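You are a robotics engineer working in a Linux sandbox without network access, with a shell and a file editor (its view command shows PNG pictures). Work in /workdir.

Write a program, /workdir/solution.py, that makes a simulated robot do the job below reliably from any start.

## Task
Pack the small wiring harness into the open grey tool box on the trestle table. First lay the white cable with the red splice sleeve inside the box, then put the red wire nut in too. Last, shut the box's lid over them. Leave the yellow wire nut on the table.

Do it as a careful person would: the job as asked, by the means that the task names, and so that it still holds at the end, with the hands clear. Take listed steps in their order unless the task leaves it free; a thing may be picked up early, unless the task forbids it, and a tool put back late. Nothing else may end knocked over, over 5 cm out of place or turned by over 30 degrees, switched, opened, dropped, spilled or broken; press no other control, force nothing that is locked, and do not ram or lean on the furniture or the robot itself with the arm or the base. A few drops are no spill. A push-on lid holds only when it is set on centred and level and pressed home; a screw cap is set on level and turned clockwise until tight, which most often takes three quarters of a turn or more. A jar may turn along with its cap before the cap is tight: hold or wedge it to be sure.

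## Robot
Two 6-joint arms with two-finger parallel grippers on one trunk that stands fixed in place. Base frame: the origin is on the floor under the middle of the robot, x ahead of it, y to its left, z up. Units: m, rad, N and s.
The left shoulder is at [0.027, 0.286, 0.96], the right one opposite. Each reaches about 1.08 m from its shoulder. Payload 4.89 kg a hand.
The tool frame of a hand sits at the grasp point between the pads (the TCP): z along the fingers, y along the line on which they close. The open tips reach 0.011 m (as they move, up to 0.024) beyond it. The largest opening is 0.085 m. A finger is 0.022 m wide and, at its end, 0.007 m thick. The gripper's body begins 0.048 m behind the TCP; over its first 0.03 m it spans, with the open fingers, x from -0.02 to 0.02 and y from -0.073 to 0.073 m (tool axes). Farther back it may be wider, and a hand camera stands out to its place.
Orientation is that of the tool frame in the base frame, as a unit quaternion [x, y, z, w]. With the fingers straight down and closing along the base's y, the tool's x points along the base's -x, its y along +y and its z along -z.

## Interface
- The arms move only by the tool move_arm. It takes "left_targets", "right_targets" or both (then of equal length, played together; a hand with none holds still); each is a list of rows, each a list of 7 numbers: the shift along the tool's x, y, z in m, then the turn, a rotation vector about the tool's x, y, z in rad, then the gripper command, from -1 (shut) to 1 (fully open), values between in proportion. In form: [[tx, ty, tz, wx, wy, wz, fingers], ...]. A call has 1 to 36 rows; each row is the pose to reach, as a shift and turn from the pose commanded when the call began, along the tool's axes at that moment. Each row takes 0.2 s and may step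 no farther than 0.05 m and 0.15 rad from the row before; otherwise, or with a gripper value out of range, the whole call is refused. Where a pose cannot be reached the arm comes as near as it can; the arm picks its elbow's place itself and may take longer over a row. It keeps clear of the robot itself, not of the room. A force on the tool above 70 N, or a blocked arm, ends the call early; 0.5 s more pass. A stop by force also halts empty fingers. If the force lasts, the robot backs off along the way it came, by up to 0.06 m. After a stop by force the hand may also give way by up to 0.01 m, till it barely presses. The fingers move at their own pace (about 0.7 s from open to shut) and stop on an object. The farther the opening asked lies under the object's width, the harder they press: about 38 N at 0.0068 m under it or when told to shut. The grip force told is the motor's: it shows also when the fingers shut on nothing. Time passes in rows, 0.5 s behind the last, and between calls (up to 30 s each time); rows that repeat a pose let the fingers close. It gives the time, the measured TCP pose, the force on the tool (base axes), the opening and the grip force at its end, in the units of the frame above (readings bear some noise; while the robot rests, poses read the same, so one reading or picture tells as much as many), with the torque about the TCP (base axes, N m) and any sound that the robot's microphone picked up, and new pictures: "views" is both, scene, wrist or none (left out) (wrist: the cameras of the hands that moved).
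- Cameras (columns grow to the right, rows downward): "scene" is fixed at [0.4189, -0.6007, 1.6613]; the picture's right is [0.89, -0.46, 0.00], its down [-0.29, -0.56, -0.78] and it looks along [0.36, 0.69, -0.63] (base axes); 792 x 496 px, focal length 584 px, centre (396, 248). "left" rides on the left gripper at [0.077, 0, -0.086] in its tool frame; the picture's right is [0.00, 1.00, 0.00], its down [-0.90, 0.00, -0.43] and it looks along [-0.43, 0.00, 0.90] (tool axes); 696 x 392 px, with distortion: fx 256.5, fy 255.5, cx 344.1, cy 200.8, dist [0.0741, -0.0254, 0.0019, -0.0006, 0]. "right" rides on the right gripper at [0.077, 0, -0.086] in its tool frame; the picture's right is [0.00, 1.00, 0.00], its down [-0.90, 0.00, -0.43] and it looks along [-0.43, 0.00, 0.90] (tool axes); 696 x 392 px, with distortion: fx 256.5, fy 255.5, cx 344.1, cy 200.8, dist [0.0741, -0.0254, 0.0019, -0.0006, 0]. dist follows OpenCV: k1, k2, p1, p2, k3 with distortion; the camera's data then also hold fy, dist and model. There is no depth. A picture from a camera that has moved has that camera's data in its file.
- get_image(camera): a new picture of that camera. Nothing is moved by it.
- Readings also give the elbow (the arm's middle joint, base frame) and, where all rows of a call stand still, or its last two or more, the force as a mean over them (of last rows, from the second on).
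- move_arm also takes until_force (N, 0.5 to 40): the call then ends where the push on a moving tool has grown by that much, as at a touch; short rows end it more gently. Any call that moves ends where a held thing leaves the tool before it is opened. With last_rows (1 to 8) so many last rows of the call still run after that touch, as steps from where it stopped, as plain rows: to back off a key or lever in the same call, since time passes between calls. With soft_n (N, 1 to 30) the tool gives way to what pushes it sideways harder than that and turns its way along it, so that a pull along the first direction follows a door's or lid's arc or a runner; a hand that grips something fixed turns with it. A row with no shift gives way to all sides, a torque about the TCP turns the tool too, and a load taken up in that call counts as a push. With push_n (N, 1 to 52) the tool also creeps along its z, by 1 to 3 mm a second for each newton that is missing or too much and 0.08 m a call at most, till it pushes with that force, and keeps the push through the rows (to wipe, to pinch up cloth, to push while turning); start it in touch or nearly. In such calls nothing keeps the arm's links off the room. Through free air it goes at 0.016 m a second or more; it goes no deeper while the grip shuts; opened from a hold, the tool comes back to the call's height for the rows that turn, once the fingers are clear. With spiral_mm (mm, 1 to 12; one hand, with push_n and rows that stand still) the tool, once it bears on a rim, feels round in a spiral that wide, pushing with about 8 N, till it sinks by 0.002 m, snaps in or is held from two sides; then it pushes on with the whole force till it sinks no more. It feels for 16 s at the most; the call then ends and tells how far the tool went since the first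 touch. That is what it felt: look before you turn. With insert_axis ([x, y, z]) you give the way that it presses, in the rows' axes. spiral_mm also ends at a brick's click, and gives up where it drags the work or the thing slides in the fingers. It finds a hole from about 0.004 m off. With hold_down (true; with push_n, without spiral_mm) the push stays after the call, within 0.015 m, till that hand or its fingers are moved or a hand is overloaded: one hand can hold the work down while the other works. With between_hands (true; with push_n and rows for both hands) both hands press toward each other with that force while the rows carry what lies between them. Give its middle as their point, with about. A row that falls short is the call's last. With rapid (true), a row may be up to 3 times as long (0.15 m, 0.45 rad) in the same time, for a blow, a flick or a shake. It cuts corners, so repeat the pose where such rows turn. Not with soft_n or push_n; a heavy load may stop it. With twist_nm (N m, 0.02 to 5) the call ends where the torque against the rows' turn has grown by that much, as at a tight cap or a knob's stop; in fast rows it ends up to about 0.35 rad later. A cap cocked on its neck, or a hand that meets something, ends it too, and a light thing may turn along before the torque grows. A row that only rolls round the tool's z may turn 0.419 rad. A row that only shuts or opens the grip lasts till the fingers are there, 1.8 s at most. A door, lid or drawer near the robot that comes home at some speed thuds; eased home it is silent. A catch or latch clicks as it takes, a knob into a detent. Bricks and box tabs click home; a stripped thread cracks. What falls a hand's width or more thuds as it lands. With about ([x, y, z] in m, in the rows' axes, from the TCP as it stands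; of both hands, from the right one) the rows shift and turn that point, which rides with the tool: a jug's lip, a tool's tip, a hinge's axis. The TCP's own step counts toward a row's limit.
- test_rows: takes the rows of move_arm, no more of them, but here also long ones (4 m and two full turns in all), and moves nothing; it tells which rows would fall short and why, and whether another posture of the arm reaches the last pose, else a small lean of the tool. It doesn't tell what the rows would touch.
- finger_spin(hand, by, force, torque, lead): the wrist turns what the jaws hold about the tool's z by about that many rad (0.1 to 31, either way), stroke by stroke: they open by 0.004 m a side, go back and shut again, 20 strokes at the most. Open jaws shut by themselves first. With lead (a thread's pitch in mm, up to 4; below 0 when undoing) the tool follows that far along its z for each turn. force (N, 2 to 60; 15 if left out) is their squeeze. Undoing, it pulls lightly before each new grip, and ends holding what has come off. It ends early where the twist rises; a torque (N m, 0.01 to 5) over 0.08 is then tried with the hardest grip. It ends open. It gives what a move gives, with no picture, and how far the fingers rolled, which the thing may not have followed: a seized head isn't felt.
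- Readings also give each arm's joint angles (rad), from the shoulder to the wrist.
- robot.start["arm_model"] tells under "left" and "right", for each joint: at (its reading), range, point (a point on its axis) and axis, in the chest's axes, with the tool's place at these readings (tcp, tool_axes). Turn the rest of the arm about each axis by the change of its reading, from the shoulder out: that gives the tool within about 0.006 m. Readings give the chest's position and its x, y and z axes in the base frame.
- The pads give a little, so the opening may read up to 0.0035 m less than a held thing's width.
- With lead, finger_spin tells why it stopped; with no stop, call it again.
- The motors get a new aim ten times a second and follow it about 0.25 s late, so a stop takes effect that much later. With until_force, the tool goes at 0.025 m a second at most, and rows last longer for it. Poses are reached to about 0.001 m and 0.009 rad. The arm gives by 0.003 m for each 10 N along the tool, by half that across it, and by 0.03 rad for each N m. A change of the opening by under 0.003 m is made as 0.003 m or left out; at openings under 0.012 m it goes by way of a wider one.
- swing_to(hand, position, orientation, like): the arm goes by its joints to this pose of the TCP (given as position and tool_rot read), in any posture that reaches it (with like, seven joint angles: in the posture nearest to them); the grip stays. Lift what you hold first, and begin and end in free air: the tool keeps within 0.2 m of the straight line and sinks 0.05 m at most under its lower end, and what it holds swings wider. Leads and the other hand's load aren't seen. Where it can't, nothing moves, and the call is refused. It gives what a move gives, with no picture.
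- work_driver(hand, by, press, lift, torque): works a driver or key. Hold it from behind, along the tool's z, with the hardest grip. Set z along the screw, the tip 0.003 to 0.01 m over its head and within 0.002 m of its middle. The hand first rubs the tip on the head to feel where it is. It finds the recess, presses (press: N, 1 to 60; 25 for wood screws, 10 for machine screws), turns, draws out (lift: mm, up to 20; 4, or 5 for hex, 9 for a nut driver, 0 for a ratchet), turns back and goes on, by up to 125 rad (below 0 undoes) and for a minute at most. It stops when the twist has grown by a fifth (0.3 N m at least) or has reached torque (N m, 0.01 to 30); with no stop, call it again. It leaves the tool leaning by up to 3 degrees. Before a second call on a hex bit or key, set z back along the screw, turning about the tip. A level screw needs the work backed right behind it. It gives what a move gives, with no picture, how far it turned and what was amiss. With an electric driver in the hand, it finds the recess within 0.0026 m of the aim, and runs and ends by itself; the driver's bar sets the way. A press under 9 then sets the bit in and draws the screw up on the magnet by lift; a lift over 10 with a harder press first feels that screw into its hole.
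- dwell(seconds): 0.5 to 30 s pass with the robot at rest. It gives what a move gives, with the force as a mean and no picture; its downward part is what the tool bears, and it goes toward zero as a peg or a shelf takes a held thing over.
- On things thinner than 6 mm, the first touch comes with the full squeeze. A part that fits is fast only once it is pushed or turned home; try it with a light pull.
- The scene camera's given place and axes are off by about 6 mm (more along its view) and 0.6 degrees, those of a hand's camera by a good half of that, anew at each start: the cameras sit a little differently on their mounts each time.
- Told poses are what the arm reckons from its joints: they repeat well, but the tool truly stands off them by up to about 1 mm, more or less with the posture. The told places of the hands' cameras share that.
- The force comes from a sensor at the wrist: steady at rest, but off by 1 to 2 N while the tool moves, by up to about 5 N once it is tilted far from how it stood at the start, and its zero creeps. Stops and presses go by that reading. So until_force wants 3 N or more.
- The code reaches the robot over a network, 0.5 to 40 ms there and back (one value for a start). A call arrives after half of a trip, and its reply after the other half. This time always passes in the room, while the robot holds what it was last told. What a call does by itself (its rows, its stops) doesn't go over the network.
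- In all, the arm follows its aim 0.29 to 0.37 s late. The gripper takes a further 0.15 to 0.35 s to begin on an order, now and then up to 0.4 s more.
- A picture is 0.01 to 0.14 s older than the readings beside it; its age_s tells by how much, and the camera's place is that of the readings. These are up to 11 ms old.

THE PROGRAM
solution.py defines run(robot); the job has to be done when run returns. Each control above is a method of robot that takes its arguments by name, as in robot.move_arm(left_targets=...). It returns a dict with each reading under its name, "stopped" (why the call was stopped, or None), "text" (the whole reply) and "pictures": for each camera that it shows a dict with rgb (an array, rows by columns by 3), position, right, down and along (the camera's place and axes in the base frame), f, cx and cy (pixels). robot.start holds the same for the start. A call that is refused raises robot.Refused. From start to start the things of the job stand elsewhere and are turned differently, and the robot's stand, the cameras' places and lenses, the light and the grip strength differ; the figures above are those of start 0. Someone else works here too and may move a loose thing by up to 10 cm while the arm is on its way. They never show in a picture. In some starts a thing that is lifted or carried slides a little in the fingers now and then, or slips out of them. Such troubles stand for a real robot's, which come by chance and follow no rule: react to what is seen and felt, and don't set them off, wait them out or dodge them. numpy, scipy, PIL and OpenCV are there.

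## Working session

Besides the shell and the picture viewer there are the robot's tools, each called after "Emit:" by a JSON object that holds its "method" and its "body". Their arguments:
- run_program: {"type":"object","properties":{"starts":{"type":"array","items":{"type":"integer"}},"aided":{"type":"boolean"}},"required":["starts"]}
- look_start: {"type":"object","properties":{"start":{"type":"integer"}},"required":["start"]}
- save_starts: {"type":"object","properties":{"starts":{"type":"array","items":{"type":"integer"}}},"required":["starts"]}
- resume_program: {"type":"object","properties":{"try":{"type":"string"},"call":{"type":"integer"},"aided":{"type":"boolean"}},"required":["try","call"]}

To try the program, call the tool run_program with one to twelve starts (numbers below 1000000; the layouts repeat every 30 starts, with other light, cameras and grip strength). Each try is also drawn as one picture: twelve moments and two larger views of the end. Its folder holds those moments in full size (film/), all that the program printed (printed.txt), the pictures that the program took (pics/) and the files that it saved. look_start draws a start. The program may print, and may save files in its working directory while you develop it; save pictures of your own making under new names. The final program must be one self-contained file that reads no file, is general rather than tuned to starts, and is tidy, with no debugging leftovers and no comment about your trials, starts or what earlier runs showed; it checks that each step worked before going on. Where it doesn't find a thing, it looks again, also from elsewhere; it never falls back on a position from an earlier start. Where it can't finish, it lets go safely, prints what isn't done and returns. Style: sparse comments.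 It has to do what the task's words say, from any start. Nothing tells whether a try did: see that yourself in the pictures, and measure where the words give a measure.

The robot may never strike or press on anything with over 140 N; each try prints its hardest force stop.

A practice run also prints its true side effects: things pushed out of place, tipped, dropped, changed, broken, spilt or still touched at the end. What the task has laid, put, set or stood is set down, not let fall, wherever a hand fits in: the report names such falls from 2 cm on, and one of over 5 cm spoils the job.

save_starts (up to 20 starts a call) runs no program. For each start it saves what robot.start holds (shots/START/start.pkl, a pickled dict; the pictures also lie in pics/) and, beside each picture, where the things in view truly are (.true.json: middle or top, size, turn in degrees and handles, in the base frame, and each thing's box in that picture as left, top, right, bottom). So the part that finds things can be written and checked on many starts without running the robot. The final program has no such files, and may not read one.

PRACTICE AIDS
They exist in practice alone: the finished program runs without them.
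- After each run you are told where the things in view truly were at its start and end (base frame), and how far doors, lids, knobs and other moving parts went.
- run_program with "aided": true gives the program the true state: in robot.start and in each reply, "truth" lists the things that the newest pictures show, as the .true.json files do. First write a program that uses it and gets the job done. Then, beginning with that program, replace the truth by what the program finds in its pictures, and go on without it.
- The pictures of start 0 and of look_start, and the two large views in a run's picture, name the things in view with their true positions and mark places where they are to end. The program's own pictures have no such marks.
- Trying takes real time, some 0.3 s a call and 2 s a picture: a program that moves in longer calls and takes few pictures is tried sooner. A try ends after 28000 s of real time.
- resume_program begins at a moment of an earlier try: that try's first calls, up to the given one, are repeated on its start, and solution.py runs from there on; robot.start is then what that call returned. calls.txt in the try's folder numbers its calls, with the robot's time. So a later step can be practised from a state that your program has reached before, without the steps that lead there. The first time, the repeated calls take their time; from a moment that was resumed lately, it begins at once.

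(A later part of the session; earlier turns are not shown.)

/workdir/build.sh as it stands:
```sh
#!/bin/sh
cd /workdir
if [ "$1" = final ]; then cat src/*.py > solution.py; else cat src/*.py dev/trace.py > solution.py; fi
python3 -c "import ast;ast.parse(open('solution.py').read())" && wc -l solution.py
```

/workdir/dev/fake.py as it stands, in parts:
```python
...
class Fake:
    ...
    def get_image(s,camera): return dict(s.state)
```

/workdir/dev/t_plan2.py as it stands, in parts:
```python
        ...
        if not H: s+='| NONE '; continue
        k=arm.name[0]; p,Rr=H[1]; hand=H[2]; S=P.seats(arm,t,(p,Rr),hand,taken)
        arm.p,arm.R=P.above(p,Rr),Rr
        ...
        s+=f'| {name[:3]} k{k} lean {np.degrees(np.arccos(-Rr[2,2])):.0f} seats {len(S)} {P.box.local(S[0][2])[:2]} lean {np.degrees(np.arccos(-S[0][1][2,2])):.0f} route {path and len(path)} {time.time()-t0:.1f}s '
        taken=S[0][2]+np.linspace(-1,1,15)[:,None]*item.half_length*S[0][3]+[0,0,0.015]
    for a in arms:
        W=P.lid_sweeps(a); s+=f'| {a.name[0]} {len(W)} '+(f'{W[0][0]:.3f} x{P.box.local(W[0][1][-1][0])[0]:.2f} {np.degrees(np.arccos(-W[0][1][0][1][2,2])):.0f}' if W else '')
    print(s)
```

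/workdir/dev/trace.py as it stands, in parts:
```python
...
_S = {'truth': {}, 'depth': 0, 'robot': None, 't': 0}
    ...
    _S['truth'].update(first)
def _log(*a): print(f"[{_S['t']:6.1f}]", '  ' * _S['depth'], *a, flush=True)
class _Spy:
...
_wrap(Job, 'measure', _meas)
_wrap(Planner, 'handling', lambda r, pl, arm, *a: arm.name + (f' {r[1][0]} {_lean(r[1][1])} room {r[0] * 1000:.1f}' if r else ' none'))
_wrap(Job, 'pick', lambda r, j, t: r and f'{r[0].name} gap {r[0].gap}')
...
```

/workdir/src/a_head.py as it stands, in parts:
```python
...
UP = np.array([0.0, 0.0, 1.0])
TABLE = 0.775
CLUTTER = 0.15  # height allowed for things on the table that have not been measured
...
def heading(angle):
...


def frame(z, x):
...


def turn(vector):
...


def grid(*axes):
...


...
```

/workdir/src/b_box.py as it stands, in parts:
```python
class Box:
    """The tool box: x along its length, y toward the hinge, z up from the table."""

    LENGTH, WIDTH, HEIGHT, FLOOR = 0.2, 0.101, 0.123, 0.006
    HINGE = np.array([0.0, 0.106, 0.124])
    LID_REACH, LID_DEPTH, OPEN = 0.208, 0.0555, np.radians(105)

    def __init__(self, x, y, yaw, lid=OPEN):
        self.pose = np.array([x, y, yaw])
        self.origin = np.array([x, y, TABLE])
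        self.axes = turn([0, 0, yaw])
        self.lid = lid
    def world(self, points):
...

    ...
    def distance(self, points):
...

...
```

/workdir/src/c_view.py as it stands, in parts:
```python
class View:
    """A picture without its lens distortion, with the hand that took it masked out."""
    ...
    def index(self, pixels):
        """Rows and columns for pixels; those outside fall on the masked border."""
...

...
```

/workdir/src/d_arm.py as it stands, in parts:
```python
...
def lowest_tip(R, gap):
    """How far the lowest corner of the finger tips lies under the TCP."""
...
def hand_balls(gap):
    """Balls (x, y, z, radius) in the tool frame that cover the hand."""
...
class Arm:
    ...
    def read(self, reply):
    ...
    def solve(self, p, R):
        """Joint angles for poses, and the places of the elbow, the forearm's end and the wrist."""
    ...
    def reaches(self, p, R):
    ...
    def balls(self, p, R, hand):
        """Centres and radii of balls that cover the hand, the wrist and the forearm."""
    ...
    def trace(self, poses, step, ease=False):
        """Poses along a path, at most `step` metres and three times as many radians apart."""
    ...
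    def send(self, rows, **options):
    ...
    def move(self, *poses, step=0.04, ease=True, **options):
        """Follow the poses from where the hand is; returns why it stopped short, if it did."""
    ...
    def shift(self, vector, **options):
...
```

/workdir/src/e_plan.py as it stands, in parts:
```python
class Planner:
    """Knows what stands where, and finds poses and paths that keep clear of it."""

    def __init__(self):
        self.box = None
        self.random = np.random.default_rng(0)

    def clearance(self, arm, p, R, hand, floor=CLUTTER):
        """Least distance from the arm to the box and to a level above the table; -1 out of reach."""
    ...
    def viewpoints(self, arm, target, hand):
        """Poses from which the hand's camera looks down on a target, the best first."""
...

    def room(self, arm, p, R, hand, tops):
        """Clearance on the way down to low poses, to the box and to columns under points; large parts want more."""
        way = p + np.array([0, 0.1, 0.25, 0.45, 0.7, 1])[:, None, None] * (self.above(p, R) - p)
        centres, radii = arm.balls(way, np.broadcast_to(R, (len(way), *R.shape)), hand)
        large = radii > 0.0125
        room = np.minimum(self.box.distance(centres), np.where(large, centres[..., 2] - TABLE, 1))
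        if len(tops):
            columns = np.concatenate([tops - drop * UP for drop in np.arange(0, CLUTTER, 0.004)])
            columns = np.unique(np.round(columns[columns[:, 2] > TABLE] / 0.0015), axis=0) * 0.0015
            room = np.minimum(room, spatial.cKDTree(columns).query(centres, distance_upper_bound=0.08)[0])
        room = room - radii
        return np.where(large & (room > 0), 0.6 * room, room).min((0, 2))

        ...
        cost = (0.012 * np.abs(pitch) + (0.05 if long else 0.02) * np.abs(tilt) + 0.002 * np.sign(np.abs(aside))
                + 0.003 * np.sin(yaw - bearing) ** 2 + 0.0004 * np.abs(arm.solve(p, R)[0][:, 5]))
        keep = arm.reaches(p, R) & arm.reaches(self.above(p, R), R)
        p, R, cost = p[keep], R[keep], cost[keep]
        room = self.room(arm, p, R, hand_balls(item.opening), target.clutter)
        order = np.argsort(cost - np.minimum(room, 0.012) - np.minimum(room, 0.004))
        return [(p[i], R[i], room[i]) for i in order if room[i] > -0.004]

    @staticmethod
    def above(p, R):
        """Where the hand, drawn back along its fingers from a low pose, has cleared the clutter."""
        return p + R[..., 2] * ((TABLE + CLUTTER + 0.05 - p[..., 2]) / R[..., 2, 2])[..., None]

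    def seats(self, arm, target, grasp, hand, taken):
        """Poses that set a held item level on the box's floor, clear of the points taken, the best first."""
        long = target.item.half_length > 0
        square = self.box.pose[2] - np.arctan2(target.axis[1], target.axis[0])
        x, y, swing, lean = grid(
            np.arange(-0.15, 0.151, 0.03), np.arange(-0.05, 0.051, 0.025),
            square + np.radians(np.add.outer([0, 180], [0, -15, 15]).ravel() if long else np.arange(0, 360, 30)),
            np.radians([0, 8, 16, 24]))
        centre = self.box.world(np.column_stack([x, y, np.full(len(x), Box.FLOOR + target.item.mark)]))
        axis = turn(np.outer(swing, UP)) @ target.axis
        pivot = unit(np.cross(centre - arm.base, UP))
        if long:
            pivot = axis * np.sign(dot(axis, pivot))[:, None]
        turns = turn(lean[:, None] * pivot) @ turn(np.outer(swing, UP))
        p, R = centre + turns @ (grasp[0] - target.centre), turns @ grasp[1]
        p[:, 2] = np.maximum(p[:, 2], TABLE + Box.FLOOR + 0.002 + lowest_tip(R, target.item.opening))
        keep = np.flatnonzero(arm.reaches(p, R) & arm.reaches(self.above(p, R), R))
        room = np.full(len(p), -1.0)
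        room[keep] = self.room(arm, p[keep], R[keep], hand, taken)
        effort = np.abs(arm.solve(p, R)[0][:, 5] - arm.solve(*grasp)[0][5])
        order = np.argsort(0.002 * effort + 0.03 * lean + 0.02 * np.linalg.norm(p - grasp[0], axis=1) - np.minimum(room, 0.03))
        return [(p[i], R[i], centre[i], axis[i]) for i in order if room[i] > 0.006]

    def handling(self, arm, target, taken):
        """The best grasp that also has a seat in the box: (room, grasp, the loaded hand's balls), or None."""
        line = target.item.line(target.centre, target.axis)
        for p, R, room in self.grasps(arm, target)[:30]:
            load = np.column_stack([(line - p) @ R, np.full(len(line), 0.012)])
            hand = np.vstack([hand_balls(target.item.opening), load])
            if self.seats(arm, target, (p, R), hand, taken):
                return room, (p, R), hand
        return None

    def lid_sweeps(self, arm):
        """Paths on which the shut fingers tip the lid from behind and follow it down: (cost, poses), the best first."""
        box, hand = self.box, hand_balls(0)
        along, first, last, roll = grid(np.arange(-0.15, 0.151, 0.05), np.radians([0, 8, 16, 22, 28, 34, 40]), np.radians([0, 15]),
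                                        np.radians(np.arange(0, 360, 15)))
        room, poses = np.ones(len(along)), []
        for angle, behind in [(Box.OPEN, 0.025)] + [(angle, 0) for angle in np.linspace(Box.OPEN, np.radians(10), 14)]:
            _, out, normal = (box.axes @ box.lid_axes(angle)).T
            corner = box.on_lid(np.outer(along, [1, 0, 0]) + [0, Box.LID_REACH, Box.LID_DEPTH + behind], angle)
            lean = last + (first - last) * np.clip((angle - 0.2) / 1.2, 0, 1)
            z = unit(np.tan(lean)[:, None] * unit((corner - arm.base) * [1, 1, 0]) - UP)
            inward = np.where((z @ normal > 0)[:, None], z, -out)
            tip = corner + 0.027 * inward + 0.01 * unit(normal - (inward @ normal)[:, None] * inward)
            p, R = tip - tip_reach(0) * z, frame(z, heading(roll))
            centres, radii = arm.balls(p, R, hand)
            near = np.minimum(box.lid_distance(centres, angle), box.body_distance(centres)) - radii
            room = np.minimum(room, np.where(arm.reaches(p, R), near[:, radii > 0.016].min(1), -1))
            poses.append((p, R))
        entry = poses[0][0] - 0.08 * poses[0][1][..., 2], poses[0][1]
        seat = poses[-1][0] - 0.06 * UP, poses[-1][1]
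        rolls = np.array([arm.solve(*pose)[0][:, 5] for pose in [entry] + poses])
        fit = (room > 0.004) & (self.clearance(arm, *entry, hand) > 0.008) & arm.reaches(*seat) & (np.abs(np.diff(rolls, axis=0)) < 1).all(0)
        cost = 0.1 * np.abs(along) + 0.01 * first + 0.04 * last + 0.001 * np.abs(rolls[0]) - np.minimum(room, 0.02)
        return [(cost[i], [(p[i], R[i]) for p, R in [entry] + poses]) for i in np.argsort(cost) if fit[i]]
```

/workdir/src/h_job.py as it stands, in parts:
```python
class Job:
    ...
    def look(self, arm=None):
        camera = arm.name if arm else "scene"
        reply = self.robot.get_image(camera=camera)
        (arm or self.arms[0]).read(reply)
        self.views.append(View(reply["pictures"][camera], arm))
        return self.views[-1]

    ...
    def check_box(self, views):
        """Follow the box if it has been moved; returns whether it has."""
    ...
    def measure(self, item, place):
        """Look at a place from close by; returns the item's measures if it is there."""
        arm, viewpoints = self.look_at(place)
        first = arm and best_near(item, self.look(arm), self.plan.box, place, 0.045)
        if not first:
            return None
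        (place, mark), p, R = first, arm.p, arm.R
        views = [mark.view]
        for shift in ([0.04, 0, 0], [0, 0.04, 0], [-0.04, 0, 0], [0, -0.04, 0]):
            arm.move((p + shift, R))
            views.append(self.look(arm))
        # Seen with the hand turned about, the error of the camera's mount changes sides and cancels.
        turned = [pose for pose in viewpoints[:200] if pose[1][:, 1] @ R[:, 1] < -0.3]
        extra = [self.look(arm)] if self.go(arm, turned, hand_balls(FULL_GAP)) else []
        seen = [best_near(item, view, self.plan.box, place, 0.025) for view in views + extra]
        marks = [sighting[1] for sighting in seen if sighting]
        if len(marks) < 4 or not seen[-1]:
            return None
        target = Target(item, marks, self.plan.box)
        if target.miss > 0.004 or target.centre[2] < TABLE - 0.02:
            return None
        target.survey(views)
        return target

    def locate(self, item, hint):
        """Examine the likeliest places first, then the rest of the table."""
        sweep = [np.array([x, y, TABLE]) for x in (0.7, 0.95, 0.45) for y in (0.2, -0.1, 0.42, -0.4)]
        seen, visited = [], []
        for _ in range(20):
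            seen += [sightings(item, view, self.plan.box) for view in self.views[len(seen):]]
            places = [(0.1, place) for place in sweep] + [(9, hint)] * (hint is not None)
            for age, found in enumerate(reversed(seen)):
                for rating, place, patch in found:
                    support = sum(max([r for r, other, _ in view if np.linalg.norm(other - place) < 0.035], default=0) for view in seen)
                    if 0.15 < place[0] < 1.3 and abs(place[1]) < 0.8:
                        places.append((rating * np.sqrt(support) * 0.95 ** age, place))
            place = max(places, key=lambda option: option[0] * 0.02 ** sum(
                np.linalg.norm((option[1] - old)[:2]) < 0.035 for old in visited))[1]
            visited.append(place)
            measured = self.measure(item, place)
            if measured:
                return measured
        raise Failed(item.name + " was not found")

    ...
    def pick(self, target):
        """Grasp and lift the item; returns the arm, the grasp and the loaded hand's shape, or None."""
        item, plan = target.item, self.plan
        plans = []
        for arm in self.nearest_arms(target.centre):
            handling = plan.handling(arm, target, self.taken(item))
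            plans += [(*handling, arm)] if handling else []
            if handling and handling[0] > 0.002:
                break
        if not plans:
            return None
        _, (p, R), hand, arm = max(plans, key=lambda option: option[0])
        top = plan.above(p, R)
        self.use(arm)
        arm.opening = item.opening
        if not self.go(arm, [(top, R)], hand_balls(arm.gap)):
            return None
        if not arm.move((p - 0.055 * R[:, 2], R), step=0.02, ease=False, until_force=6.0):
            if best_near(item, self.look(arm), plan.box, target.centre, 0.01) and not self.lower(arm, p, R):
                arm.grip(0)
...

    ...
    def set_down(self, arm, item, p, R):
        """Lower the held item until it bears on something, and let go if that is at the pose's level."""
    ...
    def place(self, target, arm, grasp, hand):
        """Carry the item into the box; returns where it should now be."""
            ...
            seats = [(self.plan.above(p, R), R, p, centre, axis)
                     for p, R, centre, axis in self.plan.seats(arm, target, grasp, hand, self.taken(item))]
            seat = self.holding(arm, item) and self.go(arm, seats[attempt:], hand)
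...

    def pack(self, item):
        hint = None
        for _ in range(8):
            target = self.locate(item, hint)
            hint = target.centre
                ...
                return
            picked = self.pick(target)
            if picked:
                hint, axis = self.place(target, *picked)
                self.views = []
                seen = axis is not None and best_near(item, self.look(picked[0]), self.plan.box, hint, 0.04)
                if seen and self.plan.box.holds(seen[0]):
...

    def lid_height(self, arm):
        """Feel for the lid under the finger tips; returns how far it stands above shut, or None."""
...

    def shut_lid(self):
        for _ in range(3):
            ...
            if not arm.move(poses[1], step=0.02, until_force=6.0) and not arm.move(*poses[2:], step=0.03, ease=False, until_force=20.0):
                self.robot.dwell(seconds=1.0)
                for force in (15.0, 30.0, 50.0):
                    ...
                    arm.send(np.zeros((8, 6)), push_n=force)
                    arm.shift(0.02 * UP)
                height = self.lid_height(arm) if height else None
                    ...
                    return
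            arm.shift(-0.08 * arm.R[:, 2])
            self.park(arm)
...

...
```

```bash
cd /workdir && python3 - <<'E'
s=open('src/e_plan.py').read()
a=s.index('    def room(self'); b=s.index('    def lid_sweeps')
s=s[:a]+'''    @staticmethod
    def above(p, R):
        """Where the hand, drawn back along its fingers from a low pose, has cleared the clutter."""
        return p + R[..., 2] * ((TABLE + CLUTTER + 0.05 - p[..., 2]) / R[..., 2, 2])[..., None]

    def room(self, arm, p, R, hand, tops=(), shares=(0, 0.1, 0.25, 0.45, 0.7, 1)):
        """Clearance on the way down to low poses: to the box, the table and columns under the points `tops`."""
        way = p + np.array(shares)[:, None, None] * (self.above(p, R) - p)
        centres, radii = arm.balls(way, np.broadcast_to(R, (len(way), *R.shape)), hand)
        large = radii > 0.0125
        room = np.minimum(self.box.distance(centres), np.where(large, centres[..., 2] - TABLE, 1)) - radii
        if len(tops):
            columns = np.concatenate([tops - drop * UP for drop in np.arange(0, CLUTTER, 0.004)])
            columns = np.unique(np.round(columns[columns[:, 2] > TABLE] / 0.0015), axis=0) * 0.0015
            near = spatial.cKDTree(columns).query(centres, distance_upper_bound=0.08)[0] - radii
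            room = np.minimum(room, np.where(large & (near > 0), 0.6 * near, near))
        return room.min((0, 2))

    def grasps(self, arm, target):
        """Grasps that can be approached along the fingers: (cost, position, orientation), the best first."""
        item, long = target.item, target.item.half_length > 0
        bearing = np.arctan2(target.axis[1], target.axis[0])
        yaw, pitch, tilt, aside = grid(
            bearing + np.radians(np.arange(0, 360, 180 if long else 15)), np.radians([0, -10, 10, -20, 20, -30, 30, -42, 42]),
            np.radians([0, -10, 10] if long else [0, -10, 10, -20, 20]), [0, -0.02, 0.02] if long else [0, -0.004, 0.004])
        R = frame(-UP, heading(yaw)) @ turn(np.outer(pitch, [0, 1, 0])) @ turn(np.outer(tilt, [1, 0, 0]))
        p = target.centre + aside[:, None] * R[..., 0]
        p = p + R[..., 2] * ((target.ground + 0.002 + lowest_tip(R, item.opening) - p[:, 2]) / R[:, 2, 2])[:, None]
        keep = np.flatnonzero(arm.reaches(p, R) & arm.reaches(self.above(p, R), R))
        room = np.full(len(p), -1.0)
        room[keep] = self.room(arm, p[keep], R[keep], hand_balls(item.opening), target.clutter)
        cost = (0.012 * np.abs(pitch) + (0.05 if long else 0.02) * np.abs(tilt) + 0.002 * (aside != 0) + cramped(room, 0.012)
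                + 0.003 * np.sin(yaw - bearing) ** 2 + 0.0004 * np.abs(arm.solve(p, R)[0][:, 5]))
        return [(cost[i], p[i], R[i]) for i in np.argsort(cost) if room[i] > -0.004]

    def seats(self, arm, target, grasp, hand, taken):
        """Poses that set a held item on the box's floor: (cost, position, orientation, its middle, its axis), the best first."""
        long = target.item.half_length > 0
        square = self.box.pose[2] - np.arctan2(target.axis[1], target.axis[0])
        swings = np.add.outer([0, 180], [0, -15, 15, -30, 30]).ravel() if long else np.arange(0, 360, 30)
        x, y, swing, roll, pitch = grid(
            np.arange(-0.15, 0.151, 0.025), np.arange(-0.045, 0.046, 0.015), square + np.radians(swings),
            np.radians([0, -9, 9, -18, 18]), np.radians([0] if long else [0, -12, 12, -24, 24]))
        centre = self.box.world(np.column_stack([x, y, np.full(len(x), Box.FLOOR + target.item.mark)]))
        turns = turn(np.outer(swing, UP)) @ turn(np.outer(roll, target.axis) + np.outer(pitch, np.cross(UP, target.axis)))
        p, R = centre + turns @ (grasp[0] - target.centre), turns @ grasp[1]
        p[:, 2] = np.maximum(p[:, 2], TABLE + Box.FLOOR + 0.002 + lowest_tip(R, target.item.opening))
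        effort = np.abs(arm.solve(p, R)[0][:, 5] - arm.solve(*grasp)[0][5])
        cost = 0.0006 * effort + 0.025 * np.hypot(roll, pitch) + 0.004 * np.linalg.norm(p - grasp[0], axis=1)
        keep = np.flatnonzero(arm.reaches(p, R) & arm.reaches(self.above(p, R), R) & (R[:, 2, 2] < -0.7))
        rough = self.room(arm, p[keep], R[keep], hand[hand[:, 3] > 0.011], taken, shares=[0])
        keep = keep[np.argsort(cost[keep] + cramped(rough, 0.025))[:400]]
        room = self.room(arm, p[keep], R[keep], hand, taken)
        cost[keep] += cramped(room, 0.025)
        return [(cost[i], p[i], R[i], centre[i], turns[i] @ target.axis) for i in sorted(keep[room > 0.003], key=cost.item)]

    def handling(self, arm, target, taken):
        """The grasp that is best together with its seat in the box: (cost, grasp, the loaded hand's balls), or None."""
        line, best, leans = target.item.line(target.centre, target.axis), None, []
        for cost, p, R in self.grasps(arm, target):
            if len(leans) >= (9 if len(line) > 1 else 3) or best and best[0] < cost + 0.003:
                break
            if all(np.linalg.norm(R[2] - lean) > 0.1 for lean in leans):
                leans.append(R[2])
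                hand = np.vstack([hand_balls(target.item.opening), np.column_stack([(line - p) @ R, np.full(len(line), 0.012)])])
                seats = self.seats(arm, target, (p, R), hand, taken)
                if seats and (not best or cost + seats[0][0] < best[0]):
                    best = cost + seats[0][0], (p, R), hand
        return best

'''+s[b:]
s=s.replace('class Planner:','''def cramped(room, plenty):
    """The cost of having less than plenty of room."""
    return np.maximum(plenty - room, 0) ** 2 / plenty * 1.5


class Planner:''')
open('src/e_plan.py','w').write(s)
s=open('src/h_job.py').read()
s=s.replace("if handling and handling[0] > 0.002:","if handling and handling[0] < 0.025:").replace("hand, arm = max(plans,","hand, arm = min(plans,")
s=s.replace("for p, R, centre, axis in self.plan.seats","for _, p, R, centre, axis in self.plan.seats")
open('src/h_job.py','w').write(s)
s=open('dev/trace.py').read()
s=s.replace("room {r[0] * 1000:.1f}","cost {r[0] * 1000:.1f}")
open('dev/trace.py','w').write(s)
s=open('dev/t_plan2.py').read()
s=s.replace("S=P.seats(arm,t,(p,Rr),hand,taken)","S=[q[1:] for q in P.seats(arm,t,(p,Rr),hand,taken)]; k+=' c%.0f room %.0f'%(H[0]*1000,1000*P.room(arm,S[0][0][None],S[0][1][None],hand,taken)[0])")
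s=s.replace("taken=S[0][2]+np.linspace(-1,1,15)[:,None]*item.half_length*S[0][3]","taken=item.line(S[0][2],S[0][3])")
s=s[:s.index("    for a in arms:\n        W=")]+"    print(s)\n"
open('dev/t_plan2.py','w').write(s)
E
python3 dev/t_plan2.py
```

```text
 0 | sle kr c3 room 26 lean 0 seats 261 [-0.05  0.  ] lean 0 route 2 1.3s | wir kr c11 room 20 lean 20 seats 265 [ 0.07 -0.01] lean 20 route 3 2.9s 
 1 | sle kl c2 room 26 lean 0 seats 399 [-0.08  0.  ] lean 0 route 2 0.4s | wir kl c7 room 25 lean 10 seats 397 [0.02 0.02] lean 10 route 2 1.8s 
 2 | sle kl c21 room 13 lean 30 seats 23 [-0.03  0.03] lean 31 route 2 1.1s | wir kl c22 room 14 lean 20 seats 14 [ 0.1 -0. ] lean 9 route 2 1.3s 
 3 | sle kl c3 room 26 lean 0 seats 248 [-0.08  0.  ] lean 0 route 2 0.3s | wir kl c5 room 24 lean 10 seats 325 [0.02 0.02] lean 10 route 2 1.1s 
 4 | sle kl c2 room 26 lean 0 seats 371 [-0.05  0.  ] lean 0 route 2 0.3s | wir kl c4 room 24 lean 10 seats 337 [0.1  0.01] lean 10 route 2 1.3s 
 5 | sle kl c2 room 25 lean 0 seats 359 [-0.05  0.  ] lean 0 route 2 0.3s | wir kl c5 room 24 lean 10 seats 342 [0.05 0.02] lean 10 route 2 1.2s 
 6 | sle kl c2 room 26 lean 0 seats 370 [-0.05  0.  ] lean 0 route 2 0.3s | wir kl c5 room 24 lean 10 seats 367 [0.1  0.01] lean 10 route 2 1.0s 
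 7 | sle kl c2 room 24 lean 0 seats 378 [-0.05  0.  ] lean nan route 2 0.3s | wir kl c7 room 25 lean 10 seats 324 [0.1  0.01] lean 10 route 2 1.8s 
 8 | sle kl c6 room 19 lean 10 seats 139 [0.07 0.  ] lean 10 route 2 0.6s | wir kl c10 room 16 lean 10 seats 296 [-0.05 -0.  ] lean 10 route 2 1.7s 
 9 | sle kl c9 room 17 lean 0 seats 82 [0.05 0.01] lean 9 route 2 0.7s | wir kl c16 room 16 lean 10 seats 115 [-0.05  0.01] lean 21 route 2 1.6s 
10 | sle kl c3 room 26 lean 0 seats 398 [-0.05  0.  ] lean 0 route 2 0.3s | wir kl c3 room 25 lean 0 seats 391 [ 0.05 -0.  ] lean 0 route 2 1.2s 
11 | sle kl c2 room 25 lean 0 seats 380 [-0.05  0.  ] lean 0 route 2 0.3s | wir kl c6 room 25 lean 10 seats 376 [0.1  0.01] lean 10 route 2 1.2s 
12 | sle kl c2 room 26 lean 0 seats 378 [-0.05  0.  ] lean 0 route 2 0.3s | wir kl c6 room 20 lean 10 seats 345 [ 0.07 -0.  ] lean 10 route 2 1.4s 
13 | sle kl c14 room 20 lean 10 seats 38 [0.02 0.03] lean 21 route 2 1.1s | wir kl c21 room 13 lean 10 seats 58 [0.07 0.  ] lean 12 route 2 1.4s 
14 | sle kl c14 room 16 lean 10 seats 25 [0.07 0.01] lean 13 route 2 1.3s | wir kl c22 room 10 lean 10 seats 31 [0.12 0.03] lean 13 route 2 1.8s 
15 | sle kl c2 room 26 lean 0 seats 248 [-0.08  0.  ] lean 0 route 2 0.3s | wir kl c7 room 24 lean 20 seats 293 [ 0.07 -0.  ] lean 20 route 2 0.7s 
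16 | sle kl c1 room 26 lean 0 seats 394 [-0.05  0.  ] lean 0 route 2 0.3s | wir kl c4 room 24 lean 10 seats 380 [0.1  0.01] lean 10 route 2 1.3s 
17 | sle kl c11 room 17 lean 20 seats 60 [-0.    0.01] lean 20 route 2 0.9s | wir kl c21 room 13 lean 10 seats 58 [ 0.12 -0.01] lean 3 route 2 1.2s 
18 | sle kl c4 room 26 lean 0 seats 248 [-0.08  0.  ] lean 0 route 2 0.3s | wir kl c5 room 24 lean 10 seats 330 [0.02 0.02] lean 10 route 2 1.0s 
19 | sle kl c13 room 16 lean 10 seats 84 [0.07 0.01] lean 13 route 2 1.3s | wir kl c16 room 13 lean 0 seats 124 [0.02 0.  ] lean 9 route 2 1.8s 
20 | sle kl c3 room 25 lean 0 seats 206 [0.07 0.  ] lean 0 route 2 0.3s | wir kl c5 room 24 lean 10 seats 306 [-0.03  0.02] lean 10 route 2 1.5s 
21 | sle kr c2 room 25 lean 0 seats 348 [-0.05 -0.  ] lean 0 route 2 1.1s | wir kr c4 room 24 lean 10 seats 332 [0.05 0.02] lean 10 route 2 2.8s 
22 | sle kl c2 room 25 lean 0 seats 370 [-0.05  0.  ] lean 0 route 2 0.3s | wir kl c6 room 25 lean 10 seats 380 [0.05 0.02] lean 10 route 2 1.5s 
23 | sle kl c3 room 25 lean 0 seats 356 [-0.05  0.  ] lean 0 route 2 0.3s | wir kl c7 room 24 lean 20 seats 308 [ 0.1 -0. ] lean 20 route 2 0.8s 
24 | sle kl c5 room 20 lean 10 seats 75 [-0.05  0.01] lean 10 route 2 0.4s | wir kl c13 room 17 lean 10 seats 111 [-0.   -0.02] lean 16 route 2 1.0s 
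25 | sle kl c14 room 14 lean 0 seats 59 [0.05 0.02] lean 9 route 2 1.2s | wir kl c21 room 14 lean 20 seats 51 [-0.07  0.03] lean 30 route 2 1.6s 
26 | sle kl c2 room 25 lean 0 seats 184 [-0.08  0.  ] lean nan route 2 0.3s | wir kl c7 room 22 lean 20 seats 274 [0.05 0.  ] lean 20 route 2 0.8s 
27 | sle kl c14 room 14 lean 20 seats 27 [0.05 0.02] lean 20 route 2 1.0s | wir kl c28 room 9 lean 10 seats 25 [ 0.02 -0.02] lean 16 route 2 1.2s 
28 | sle kl c10 room 19 lean 10 seats 128 [0.07 0.02] lean 13 route 2 0.9s | wir kl c15 room 17 lean 10 seats 158 [-0.05  0.03] lean 24 route 2 1.8s 
29 | sle kl c2 room 25 lean 0 seats 399 [-0.05 -0.  ] lean 0 route 2 0.4s | wir kl c6 room 20 lean 10 seats 376 [0.07 0.  ] lean 10 route 2 1.9s /workdir/dev/t_plan2.py:23: RuntimeWarning: invalid value encountered in arccos
  s+=f'| {name[:3]} k{k} lean {np.degrees(np.arccos(-Rr[2,2])):.0f} seats {len(S)} {P.box.local(S[0][2])[:2]} lean {np.degrees(np.arccos(-S[0][1][2,2])):.0f} route {path and len(path)} {time.time()-t0:.1f}s '
```

```bash
cd /workdir && ./build.sh
```

```text
1115 solution.py
```

Emit:
{"method": "run_program", "body": {"starts": [1,2], "aided": true}}

```text
start 1: the program crashed; ended at 3 s after 2 calls; force stops 0; side effects: none; picture: runs/007_start1/film.png
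truly, at the start (base frame, m): sleeved cable splice middle [0.665, 0.39, 0.78], turned 48.0 degrees; tool box middle [0.69, -0.1, 0.836], turned -90.0 degrees; wire nut middle [0.982, 0.312, 0.788], turned -93.0 degrees; tool box lid middle [0.865, -0.1, 0.992], turned to 105.0 degrees (shut 0.0, open 105.0)
truly, at the end (base frame, m): sleeved cable splice middle [0.665, 0.39, 0.78], turned 48.0 degrees; tool box middle [0.69, -0.1, 0.836], turned -90.0 degrees; wire nut middle [0.982, 0.312, 0.788], turned -93.0 degrees; tool box lid middle [0.865, -0.1, 0.992], turned to 105.0 degrees (shut 0.0, open 105.0)
truly, parts that move: tool box lid turns from 0 (shut) to 105 (open) degrees: 105 at the start, 105 to 105 on the way, 105 at the end
Traceback (most recent call last):
  File "solution.py", line 1115, in run
    def run(robot): _run(_Spy(robot)); _log('cpu', round(_time.process_time(), 1))
                    ~~~~^^^^^^^^^^^^^
  File "solution.py", line 1046, in run
    steps[0][1]()
    ~~~~~~~~~~~^^
  File "solution.py", line 1081, in g
    try: r = f(*a, **k)
             ~^^^^^^^^^
  File "solution.py", line 825, in find_box
    self.look(arm)
    ~~~~~~~~~^^^^^
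  File "solution.py", line 799, in look
    (arm or self.arms[0]).read(reply)
    ~~~~~~~~~~~~~~~~~~~~~~~~~~^^^^^^^
  File "solution.py", line 280, in read
    self.p = np.array(reply[self.name + "_position"])
                      ~~~~~^^^^^^^^^^^^^^^^^^^^^^^^^
KeyError: 'left_position'

start 2: the program crashed; ended at 3 s after 2 calls; force stops 0; side effects: none; picture: runs/007_start2/film.png
truly, at the start (base frame, m): sleeved cable splice middle [0.71, 0.304, 0.78], turned -104.0 degrees; tool box middle [0.733, -0.158, 0.836], turned 84.0 degrees; wire nut middle [1.045, 0.362, 0.788], turned 39.0 degrees; tool box lid middle [0.559, -0.139, 0.992], turned to 105.0 degrees (shut 0.0, open 105.0)
truly, at the end (base frame, m): sleeved cable splice middle [0.71, 0.304, 0.78], turned -104.0 degrees; tool box middle [0.733, -0.158, 0.836], turned 84.0 degrees; wire nut middle [1.045, 0.362, 0.788], turned 39.0 degrees; tool box lid middle [0.559, -0.139, 0.992], turned to 105.0 degrees (shut 0.0, open 105.0)
truly, parts that move: tool box lid turns from 0 (shut) to 105 (open) degrees: 105 at the start, 105 to 105 on the way, 105 at the end
Traceback (most recent call last):
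  File "solution.py", line 1115, in run
    def run(robot): _run(_Spy(robot)); _log('cpu', round(_time.process_time(), 1))
                    ~~~~^^^^^^^^^^^^^
  File "solution.py", line 1046, in run
    steps[0][1]()
    ~~~~~~~~~~~^^
  File "solution.py", line 1081, in g
    try: r = f(*a, **k)
             ~^^^^^^^^^
  File "solution.py", line 825, in find_box
    self.look(arm)
    ~~~~~~~~~^^^^^
  File "solution.py", line 799, in look
    (arm or self.arms[0]).read(reply)
    ~~~~~~~~~~~~~~~~~~~~~~~~~~^^^^^^^
  File "solution.py", line 280, in read
    self.p = np.array(reply[self.name + "_position"])
                      ~~~~~^^^^^^^^^^^^^^^^^^^^^^^^^
KeyError: 'left_position'
```

```bash
cd /workdir && python3 - <<'E'
s=open('src/h_job.py').read()
s=s.replace('''        reply = self.robot.get_image(camera=camera)
        (arm or self.arms[0]).read(reply)
        self.views.append(View(reply["pictures"][camera], arm))''','''        self.views.append(View(self.robot.get_image(camera=camera)["pictures"][camera], arm))''')
open('src/h_job.py','w').write(s)
E
./build.sh; wc -l src/*
```

```text
1113 solution.py
   54 src/a_head.py
   60 src/b_box.py
  118 src/c_view.py
  143 src/d_arm.py
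  165 src/e_plan.py
   88 src/f_findbox.py
  159 src/g_findred.py
  261 src/h_job.py
 1048 total
```

Emit:
{"method": "run_program", "body": {"starts": [1,2], "aided": true}}

```text
start 1: the program ran to its end; ended at 235 s after 87 calls; force stops 0; side effects: none; picture: runs/008_start1/film.png
truly, at the start (base frame, m): sleeved cable splice middle [0.665, 0.39, 0.78], turned 48.0 degrees; tool box middle [0.69, -0.1, 0.836], turned -90.0 degrees; wire nut middle [0.982, 0.312, 0.788], turned -93.0 degrees; tool box lid middle [0.865, -0.1, 0.992], turned to 105.0 degrees (shut 0.0, open 105.0)
truly, at the end (base frame, m): sleeved cable splice middle [0.674, -0.079, 0.784], turned 60.0 degrees; tool box middle [0.69, -0.1, 0.836], turned -90.0 degrees; wire nut middle [0.69, -0.204, 0.792], turned 121.0 degrees; tool box lid middle [0.689, -0.1, 0.942], turned to -0.0 degrees (shut 0.0, open 105.0)
truly, parts that move: tool box lid turns from 0 (shut) to 105 (open) degrees: 105 at the start, -0 to 105 on the way, -0 at the end; screw gun chuck turns from 0 (shut) to 360 (open) degrees: -0 at the start, -0 to -0 on the way, -0 at the end; first cleat screw slides from 0 (shut) to 10 (open) mm: 0 at the start, 0 to 0 on the way, 0 at the end; screw gun trigger slides from 0 (shut) to 8 (open) mm: -0 at the start, -0 to -0 on the way, -0 at the end; third cleat screw slides from 0 (shut) to 16 (open) mm: -0 at the start, -0 to -0 on the way, -0 at the end; second cleat screw slides from 0 (shut) to 10 (open) mm: 0 at the start, 0 to 0 on the way, 0 at the end; screw gun direction switch slides from 0 (shut) to 8 (open) mm: 0 at the start, 0 to 0 on the way, 0 at the end; table charger switch turns from 0 (shut) to 52 (open) degrees: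 -0 at the start, -0 to -0 on the way, -0 at the end
 -0.2  0.9]
[  70.3]    set_down (0.0s) True at [ 0.676  -0.0749  0.8085] local [-0.028  -0.0133  0.0335]
[  70.3]  pack (3.0s) the cable [-0.028  -0.0143  0.013 ]
[  73.2]    measure (0.3s) the red wire nut at [0.7   0.2   0.775]: none
[  84.0]    measure (0.3s) the red wire nut at [0.9765 0.0235 0.782 ]: none
[  95.5]    measure (0.3s) the red wire nut at [ 0.7   -0.1    0.775]: none
[ 105.4]    measure (0.3s) the red wire nut at [0.7   0.42  0.775]: none
[ 113.5]    measure (0.3s) the red wire nut at [ 0.7   -0.4    0.775]: none
[ 123.5]    measure (0.2s) the red wire nut at [0.95  0.2   0.775]: none
[ 132.5]      go FAILED left 0 [0.9427 0.3111 0.9835] 
[ 132.5]    measure (1.2s) the red wire nut [0.9837 0.3121 0.7826] yaw 91 ground 0.775 mount [-0.  -0.4  2.2] miss 0.4 pts 2473 ERR [ 1.7  0.1 -5.4]
[ 132.5]      handling (1.4s) left [0.9772 0.3082 0.8033] z [ 0.29  0.18 -0.94] y [-0.51  0.86  0.  ] cost 23.7
[ 152.6]      grip 0 -> 0.0149 [0.9767 0.308  0.8024] F [-0.5 -0.6 -0.1]
[ 155.8]    pick (1.5s) left gap 0.0149
[ 163.0]    check_box (0.9s) False [ 0.6894 -0.1028] 270.2 err [-0.6 -2.8] 0.2
[ 175.7]      grip 0.036 -> 0.0364 [ 0.6903 -0.1954  0.8076] F [-0.2  0.   2.2]
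[ 178.8]    set_down (0.0s) True at [ 0.6898 -0.1952  0.8093] local [ 0.0924 -0.      0.0343]
[ 178.8]  pack (6.1s) the red wire nut [ 0.0998 -0.0006  0.013 ]
[ 178.8]    lid_sweeps (0.7s) left 6 cost 0.0144 [-0.15   -0.0609  0.2439] z [ 0.43 -0.19 -0.88] y [ 0.26  0.96 -0.08]
[ 178.8]    lid_sweeps (0.7s) right 40 cost -0.0023 [ 0.     -0.0609  0.2439] z [ 0.35  0.13 -0.93] y [ 0.   -0.99 -0.14]
[ 219.0]      . right {'until_force': 3.0} [ 0.6285 -0.1025  0.9852] F [ 0.8 -0.3  1.3] gap 0.0 stopped in row 24 (right hand): the force on the tool changed by as much as was asked; the []
[ 219.0]    lid_height (0.0s) 0.006577347679569523
[ 221.3]    . right {'push_n': 15.0} [ 0.6281 -0.102   0.9783] F [-3.3  0.2 14. ] gap 0.0 None []
[ 221.3]    !! heard: click
[ 225.1]      . right {'until_force': 3.0} [ 0.6283 -0.1018  0.9784] F [ 0.  -0.6  0.5] gap 0.0 stopped in row 12 (right hand): the force on the tool changed by as much as was asked; the []
[ 225.1]    lid_height (0.0s) -0.00017947888729552552
[ 226.2]      . right {'until_force': 3.0} [ 0.6283 -0.1018  0.9784] F [ 0.3 -0.4  0.3] gap 0.0 stopped in row 3 (right hand): the force on the tool changed by as much as was asked; the  []
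[ 226.2]    lid_height (0.0s) -0.00017947888729552552
[ 227.9]  shut_lid (1.4s) 
[ 235.4]  cpu 17.5

start 2: the program ran to its end; ended at 232 s after 87 calls; force stops 0; side effects: none; picture: runs/008_start2/film.png
truly, at the start (base frame, m): sleeved cable splice middle [0.71, 0.304, 0.78], turned -104.0 degrees; tool box middle [0.733, -0.158, 0.836], turned 84.0 degrees; wire nut middle [1.045, 0.362, 0.788], turned 39.0 degrees; tool box lid middle [0.559, -0.139, 0.992], turned to 105.0 degrees (shut 0.0, open 105.0)
truly, at the end (base frame, m): sleeved cable splice middle [0.741, -0.106, 0.784], turned -126.0 degrees; tool box middle [0.733, -0.158, 0.837], turned 84.0 degrees; wire nut middle [0.732, -0.181, 0.792], turned -28.0 degrees; tool box lid middle [0.734, -0.158, 0.942], turned to -0.0 degrees (shut 0.0, open 105.0)
truly, parts that move: tool box lid turns from 0 (shut) to 105 (open) degrees: 105 at the start, -0 to 105 on the way, -0 at the end; screw gun chuck turns from 0 (shut) to 360 (open) degrees: -0 at the start, -0 to -0 on the way, -0 at the end; screw gun direction switch slides from 0 (shut) to 8 (open) mm: 0 at the start, 0 to 0 on the way, 0 at the end; screw gun trigger slides from 0 (shut) to 8 (open) mm: -0 at the start, -0 to -0 on the way, -0 at the end; second cleat screw slides from 0 (shut) to 10 (open) mm: 0 at the start, 0 to 0 on the way, 0 at the end; first cleat screw slides from 0 (shut) to 10 (open) mm: 0 at the start, 0 to 0 on the way, 0 at the end; third cleat screw slides from 0 (shut) to 16 (open) mm: -0 at the start, -0 to -0 on the way, -0 at the end; table charger switch turns from 0 (shut) to 52 (open) degrees: -0 at the start, -0 to -0 on the way, -0 at the end
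353 -0.1547] 83.7 err [2.3 3.3] -0.3
[  69.5]      grip 0.036 -> 0.0359 [ 0.7324 -0.1167  0.8077] F [ 0.6 -1.3  0.5]
[  72.6]    set_down (0.0s) True at [ 0.7329 -0.1158  0.8096] local [0.0384 0.0067 0.0346]
[  72.6]  pack (3.9s) the cable [ 0.0462 -0.0005  0.013 ]
[  77.2]    measure (0.4s) the red wire nut at [0.7   0.2   0.775]: none
[  89.7]    measure (0.5s) the red wire nut at [ 0.7   -0.1    0.775]: none
[  99.3]    measure (0.6s) the red wire nut at [0.7   0.42  0.775]: none
[ 108.3]    measure (0.4s) the red wire nut at [ 0.7   -0.4    0.775]: none
[ 120.5]    measure (0.4s) the red wire nut at [0.95  0.2   0.775]: none
[ 139.1]    measure (1.2s) the red wire nut [1.0455 0.3623 0.7816] yaw -144 ground 0.775 mount [-1.5 -3.  -2.4] miss 0.6 pts 3226 ERR [ 0.5  0.3 -6.4]
[ 139.1]      handling (1.4s) left [1.0411 0.3713 0.8095] z [ 0.28 -0.26 -0.93] y [-0.28  0.9  -0.34] cost 29.4
[ 139.1]      handling (0.0s) right none
[ 157.2]      grip 0 -> 0.0135 [1.0412 0.3713 0.8109] F [-1.4  0.8  2.9]
[ 160.3]    pick (1.5s) left gap 0.0135
[ 166.0]    check_box (0.9s) False [ 0.7353 -0.1547] 83.7 err [2.3 3.3] -0.3
[ 178.8]      grip 0.036 -> 0.0359 [ 0.7399 -0.1736  0.8144] F [ 0.  -1.7  0.3]
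[ 181.9]    set_down (0.0s) True at [ 0.7399 -0.1726  0.8159] local [-0.0173 -0.0065  0.0409]
[ 181.9]  pack (6.5s) the red wire nut [-0.0275 -0.0033  0.013 ]
[ 181.9]    lid_sweeps (0.7s) left 581 cost -0.0058 [ 0.0032 -0.0556  0.2431] z [ 0.17 -0.22 -0.96] y [-0.25  0.93 -0.25]
[ 181.9]    lid_sweeps (0.7s) right 2072 cost -0.0190 [-0.     -0.0609  0.2439] z [ 0.  0. -1.] y [0. 1. 0.]
[ 218.1]      . right {'until_force': 3.0} [ 0.7963 -0.1611  0.9859] F [ 0.4 -0.9  1.5] gap 0.0 stopped in row 26 (right hand): the force on the tool changed by as much as was asked; the []
[ 218.1]    lid_height (0.0s) 0.007386048013951929
[ 220.4]    . right {'push_n': 15.0} [ 0.7981 -0.1611  0.979 ] F [ 4.9 -0.3 11.6] gap 0.0 None []
[ 220.4]    !! heard: click
[ 224.3]      . right {'until_force': 3.0} [ 0.796  -0.1607  0.9785] F [ 0.1 -0.8  0.6] gap 0.0 stopped in row 12 (right hand): the force on the tool changed by as much as was asked; the []
[ 224.3]    lid_height (0.0s) -5.775971120147716e-05
[ 225.5]      . right {'until_force': 3.0} [ 0.796  -0.1607  0.9785] F [ 0.1 -0.4  0.9] gap 0.0 stopped in row 3 (right hand): the force on the tool changed by as much as was asked; the  []
[ 225.5]    lid_height (0.0s) -5.775971120147716e-05
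[ 227.2]  shut_lid (1.6s) 
[ 232.2]  cpu 19.0
```

```bash
cd /workdir; head -12 runs/008_start1/printed.txt; head -12 runs/008_start2/printed.txt; ls runs/008_start1; ls -la --time-style=full-iso runs/008_start1/film.png runs/008_start2/film.png solution.py
```

```text
[   5.3]  find_box (6.6s) [ 0.6894 -0.1028] 270.2 err [-0.6 -2.8] 0.2
[  30.1]    measure (1.4s) the cable [0.6653 0.3905 0.7831] yaw 48 ground 0.775 mount [1.  1.5 4.7] miss 0.7 pts 43 ERR [0.3 0.5 3.1]
[  30.1]      handling (0.2s) left [0.6676 0.393  0.8025] z [-0.12 -0.13 -0.98] y [ 0.74 -0.67  0.  ] cost 5.6
[  46.3]      grip 0 -> 0.012 [0.6673 0.3931 0.8026] F [0.1 0.2 1.2]
[  49.4]    pick (0.2s) left gap 0.012
[  54.3]    check_box (1.0s) False [ 0.6894 -0.1028] 270.2 err [-0.6 -2.8] 0.2
[  67.2]      grip 0.036 -> 0.036 [ 0.6759 -0.0755  0.8056] F [-0.2 -0.2  0.9]
[  70.3]    set_down (0.0s) True at [ 0.676  -0.0749  0.8085] local [-0.028  -0.0133  0.0335]
[  70.3]  pack (3.0s) the cable [-0.028  -0.0143  0.013 ]
[  73.2]    measure (0.3s) the red wire nut at [0.7   0.2   0.775]: none
[  84.0]    measure (0.3s) the red wire nut at [0.9765 0.0235 0.782 ]: none
[  95.5]    measure (0.3s) the red wire nut at [ 0.7   -0.1    0.775]: none
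[   5.9]  find_box (6.6s) [ 0.7353 -0.1547] 83.7 err [2.3 3.3] -0.3
[  30.8]    measure (1.3s) the cable [0.7103 0.3045 0.7817] yaw 75 ground 0.775 mount [-1.7 -2.3 -1.5] miss 0.6 pts 100 ERR [0.3 0.5 1.7]
[  30.8]      handling (1.1s) left [0.7069 0.2915 0.8033] z [-0.09 -0.33 -0.94] y [ 0.97 -0.25  0.  ] cost 21.6
[  48.3]      grip 0 -> 0.0119 [0.7069 0.2905 0.8031] F [ 0.5 -0.3  0.5]
[  51.6]    pick (1.1s) left gap 0.0119
[  56.2]    check_box (1.0s) False [ 0.7353 -0.1547] 83.7 err [2.3 3.3] -0.3
[  69.5]      grip 0.036 -> 0.0359 [ 0.7324 -0.1167  0.8077] F [ 0.6 -1.3  0.5]
[  72.6]    set_down (0.0s) True at [ 0.7329 -0.1158  0.8096] local [0.0384 0.0067 0.0346]
[  72.6]  pack (3.9s) the cable [ 0.0462 -0.0005  0.013 ]
[  77.2]    measure (0.4s) the red wire nut at [0.7   0.2   0.775]: none
[  89.7]    measure (0.5s) the red wire nut at [ 0.7   -0.1    0.775]: none
[  99.3]    measure (0.6s) the red wire nut at [0.7   0.42  0.775]: none
calls.txt
film
film.png
pics
printed.txt
solution.py
-rw-r--r-- 1 agent agent 1709723 1970-01-01 00:00:00.000000000 +0000 runs/008_start1/film.png
-rw-r--r-- 1 agent agent 1695429 1970-01-01 00:00:00.000000000 +0000 runs/008_start2/film.png
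-rw-r--r-- 1 agent agent   56983 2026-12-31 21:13:30.624319465 +0000 solution.py
```

View /workdir/runs/008_start2/film.png

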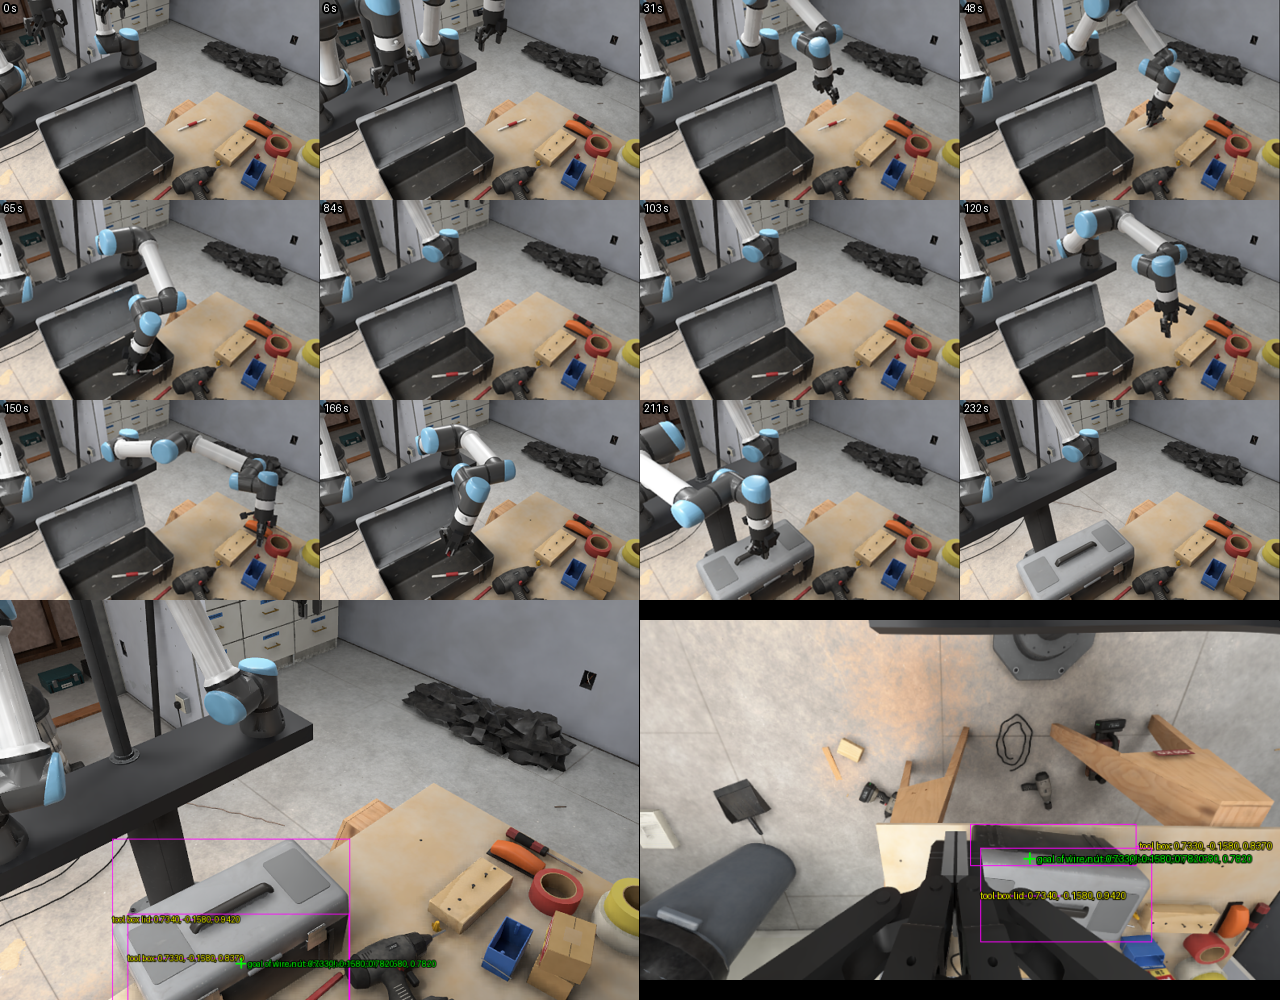

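```bash
cd /workdir && python3 - <<'E'
s=open('src/b_box.py').read()
s=s.replace("0.2, 0.101, 0.123, 0.006","0.2, 0.101, 0.123, 0.004")
open('src/b_box.py','w').write(s)
s=open('src/h_job.py').read()
s=s.replace('''        turned = [pose for pose in viewpoints[:200] if pose[1][:, 1] @ R[:, 1] < -0.3]
''','''        turned = sorted(viewpoints[:600], key=lambda pose: round(max(pose[1][:, 1] @ R[:, 1], -0.4), 1))
''')
s=s.replace('''    def locate(self, item, hint):''','''    def locate(self, item, hint, since):''')
s=s.replace("for view in self.views[len(seen):]]","for view in self.views[since + len(seen):]]")
s=s.replace('''        hint = None
        for _ in range(8):
            target = self.locate(item, hint)''','''        hint, since = None, 0
        for _ in range(8):
            target = self.locate(item, hint, since)''')
s=s.replace('''            picked = self.pick(target)
            if picked:
                hint, axis = self.place(target, *picked)
                self.views = []
''','''            since = len(self.views)
            picked = self.pick(target)
            if picked:
                hint, axis = self.place(target, *picked)
                since = len(self.views)
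''')
a=s.index("                self.robot.dwell(seconds=1.0)"); b=s.index("            arm.shift(-0.08 * arm.R[:, 2])")
s=s[:a]+'''                if self.latch(arm):
                    arm.shift(0.06 * UP)
                    return
'''+s[b:]
s=s.replace('''    def shut_lid(self):''','''    def latch(self, arm):
        """Press the lid onto its catch, harder each time, until it stays down."""
        height = self.lid_height(arm)
        for force in (15.0, 28.0, 40.0, 52.0):
            if height is None:
                break
            arm.send(np.zeros((8, 6)), push_n=force)
            arm.move((np.r_[arm.p[:2], arm.p[2] + 0.02], arm.R))
            height = self.lid_height(arm)
            if height is not None and height < 0.003:
                return True
        return False

    def shut_lid(self):''')
s=s.replace("arm.move((np.r_[arm.p[:2], arm.p[2] + 0.02], arm.R))","arm.shift(0.02 * UP)")
open('src/h_job.py','w').write(s)
E
cat > dev/rep.py <<'E'
import sys,glob,re
for d in sorted(glob.glob(f'/workdir/runs/{sys.argv[1]}_start*'),key=lambda d:int(d.split('start')[-1])):
    if len(sys.argv)>2 and d.split('start')[-1] not in sys.argv[2:]: continue
    print('==',d.split('/')[-1])
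    for l in open(d+'/printed.txt'):
        if len(sys.argv)==2 and re.search(r"lid_sweeps|until_force': 3.0|check_box.*False|grip 0.036|shut_lid|pick \(.*gap|set_down.*True",l): continue
        print(re.sub(r' +',' ',l.rstrip()).replace('the force on the tool changed by as much as was asked','touch')[:170])
E
python3 - <<'E'
s=open('/workdir/dev/trace.py').read()
s=s.replace('''def _log(*a): print(f"[{_S['t']:6.1f}]", '  ' * _S['depth'], *a, flush=True)''','''_LOG = open('log.txt', 'w')
def _log(*a): print(f"[{_S['t']:6.1f}]", '  ' * _S['depth'], *a, flush=True, file=_LOG)''')
open('/workdir/dev/trace.py','w').write(s)
s=open('/workdir/dev/rep.py').read()
s=s.replace("open(d+'/printed.txt')","open(glob.glob(d+'/**/log.txt',recursive=True)[0])")
open('/workdir/dev/rep.py','w').write(s)
E
./build.sh
```

```text
1120 solution.py
```

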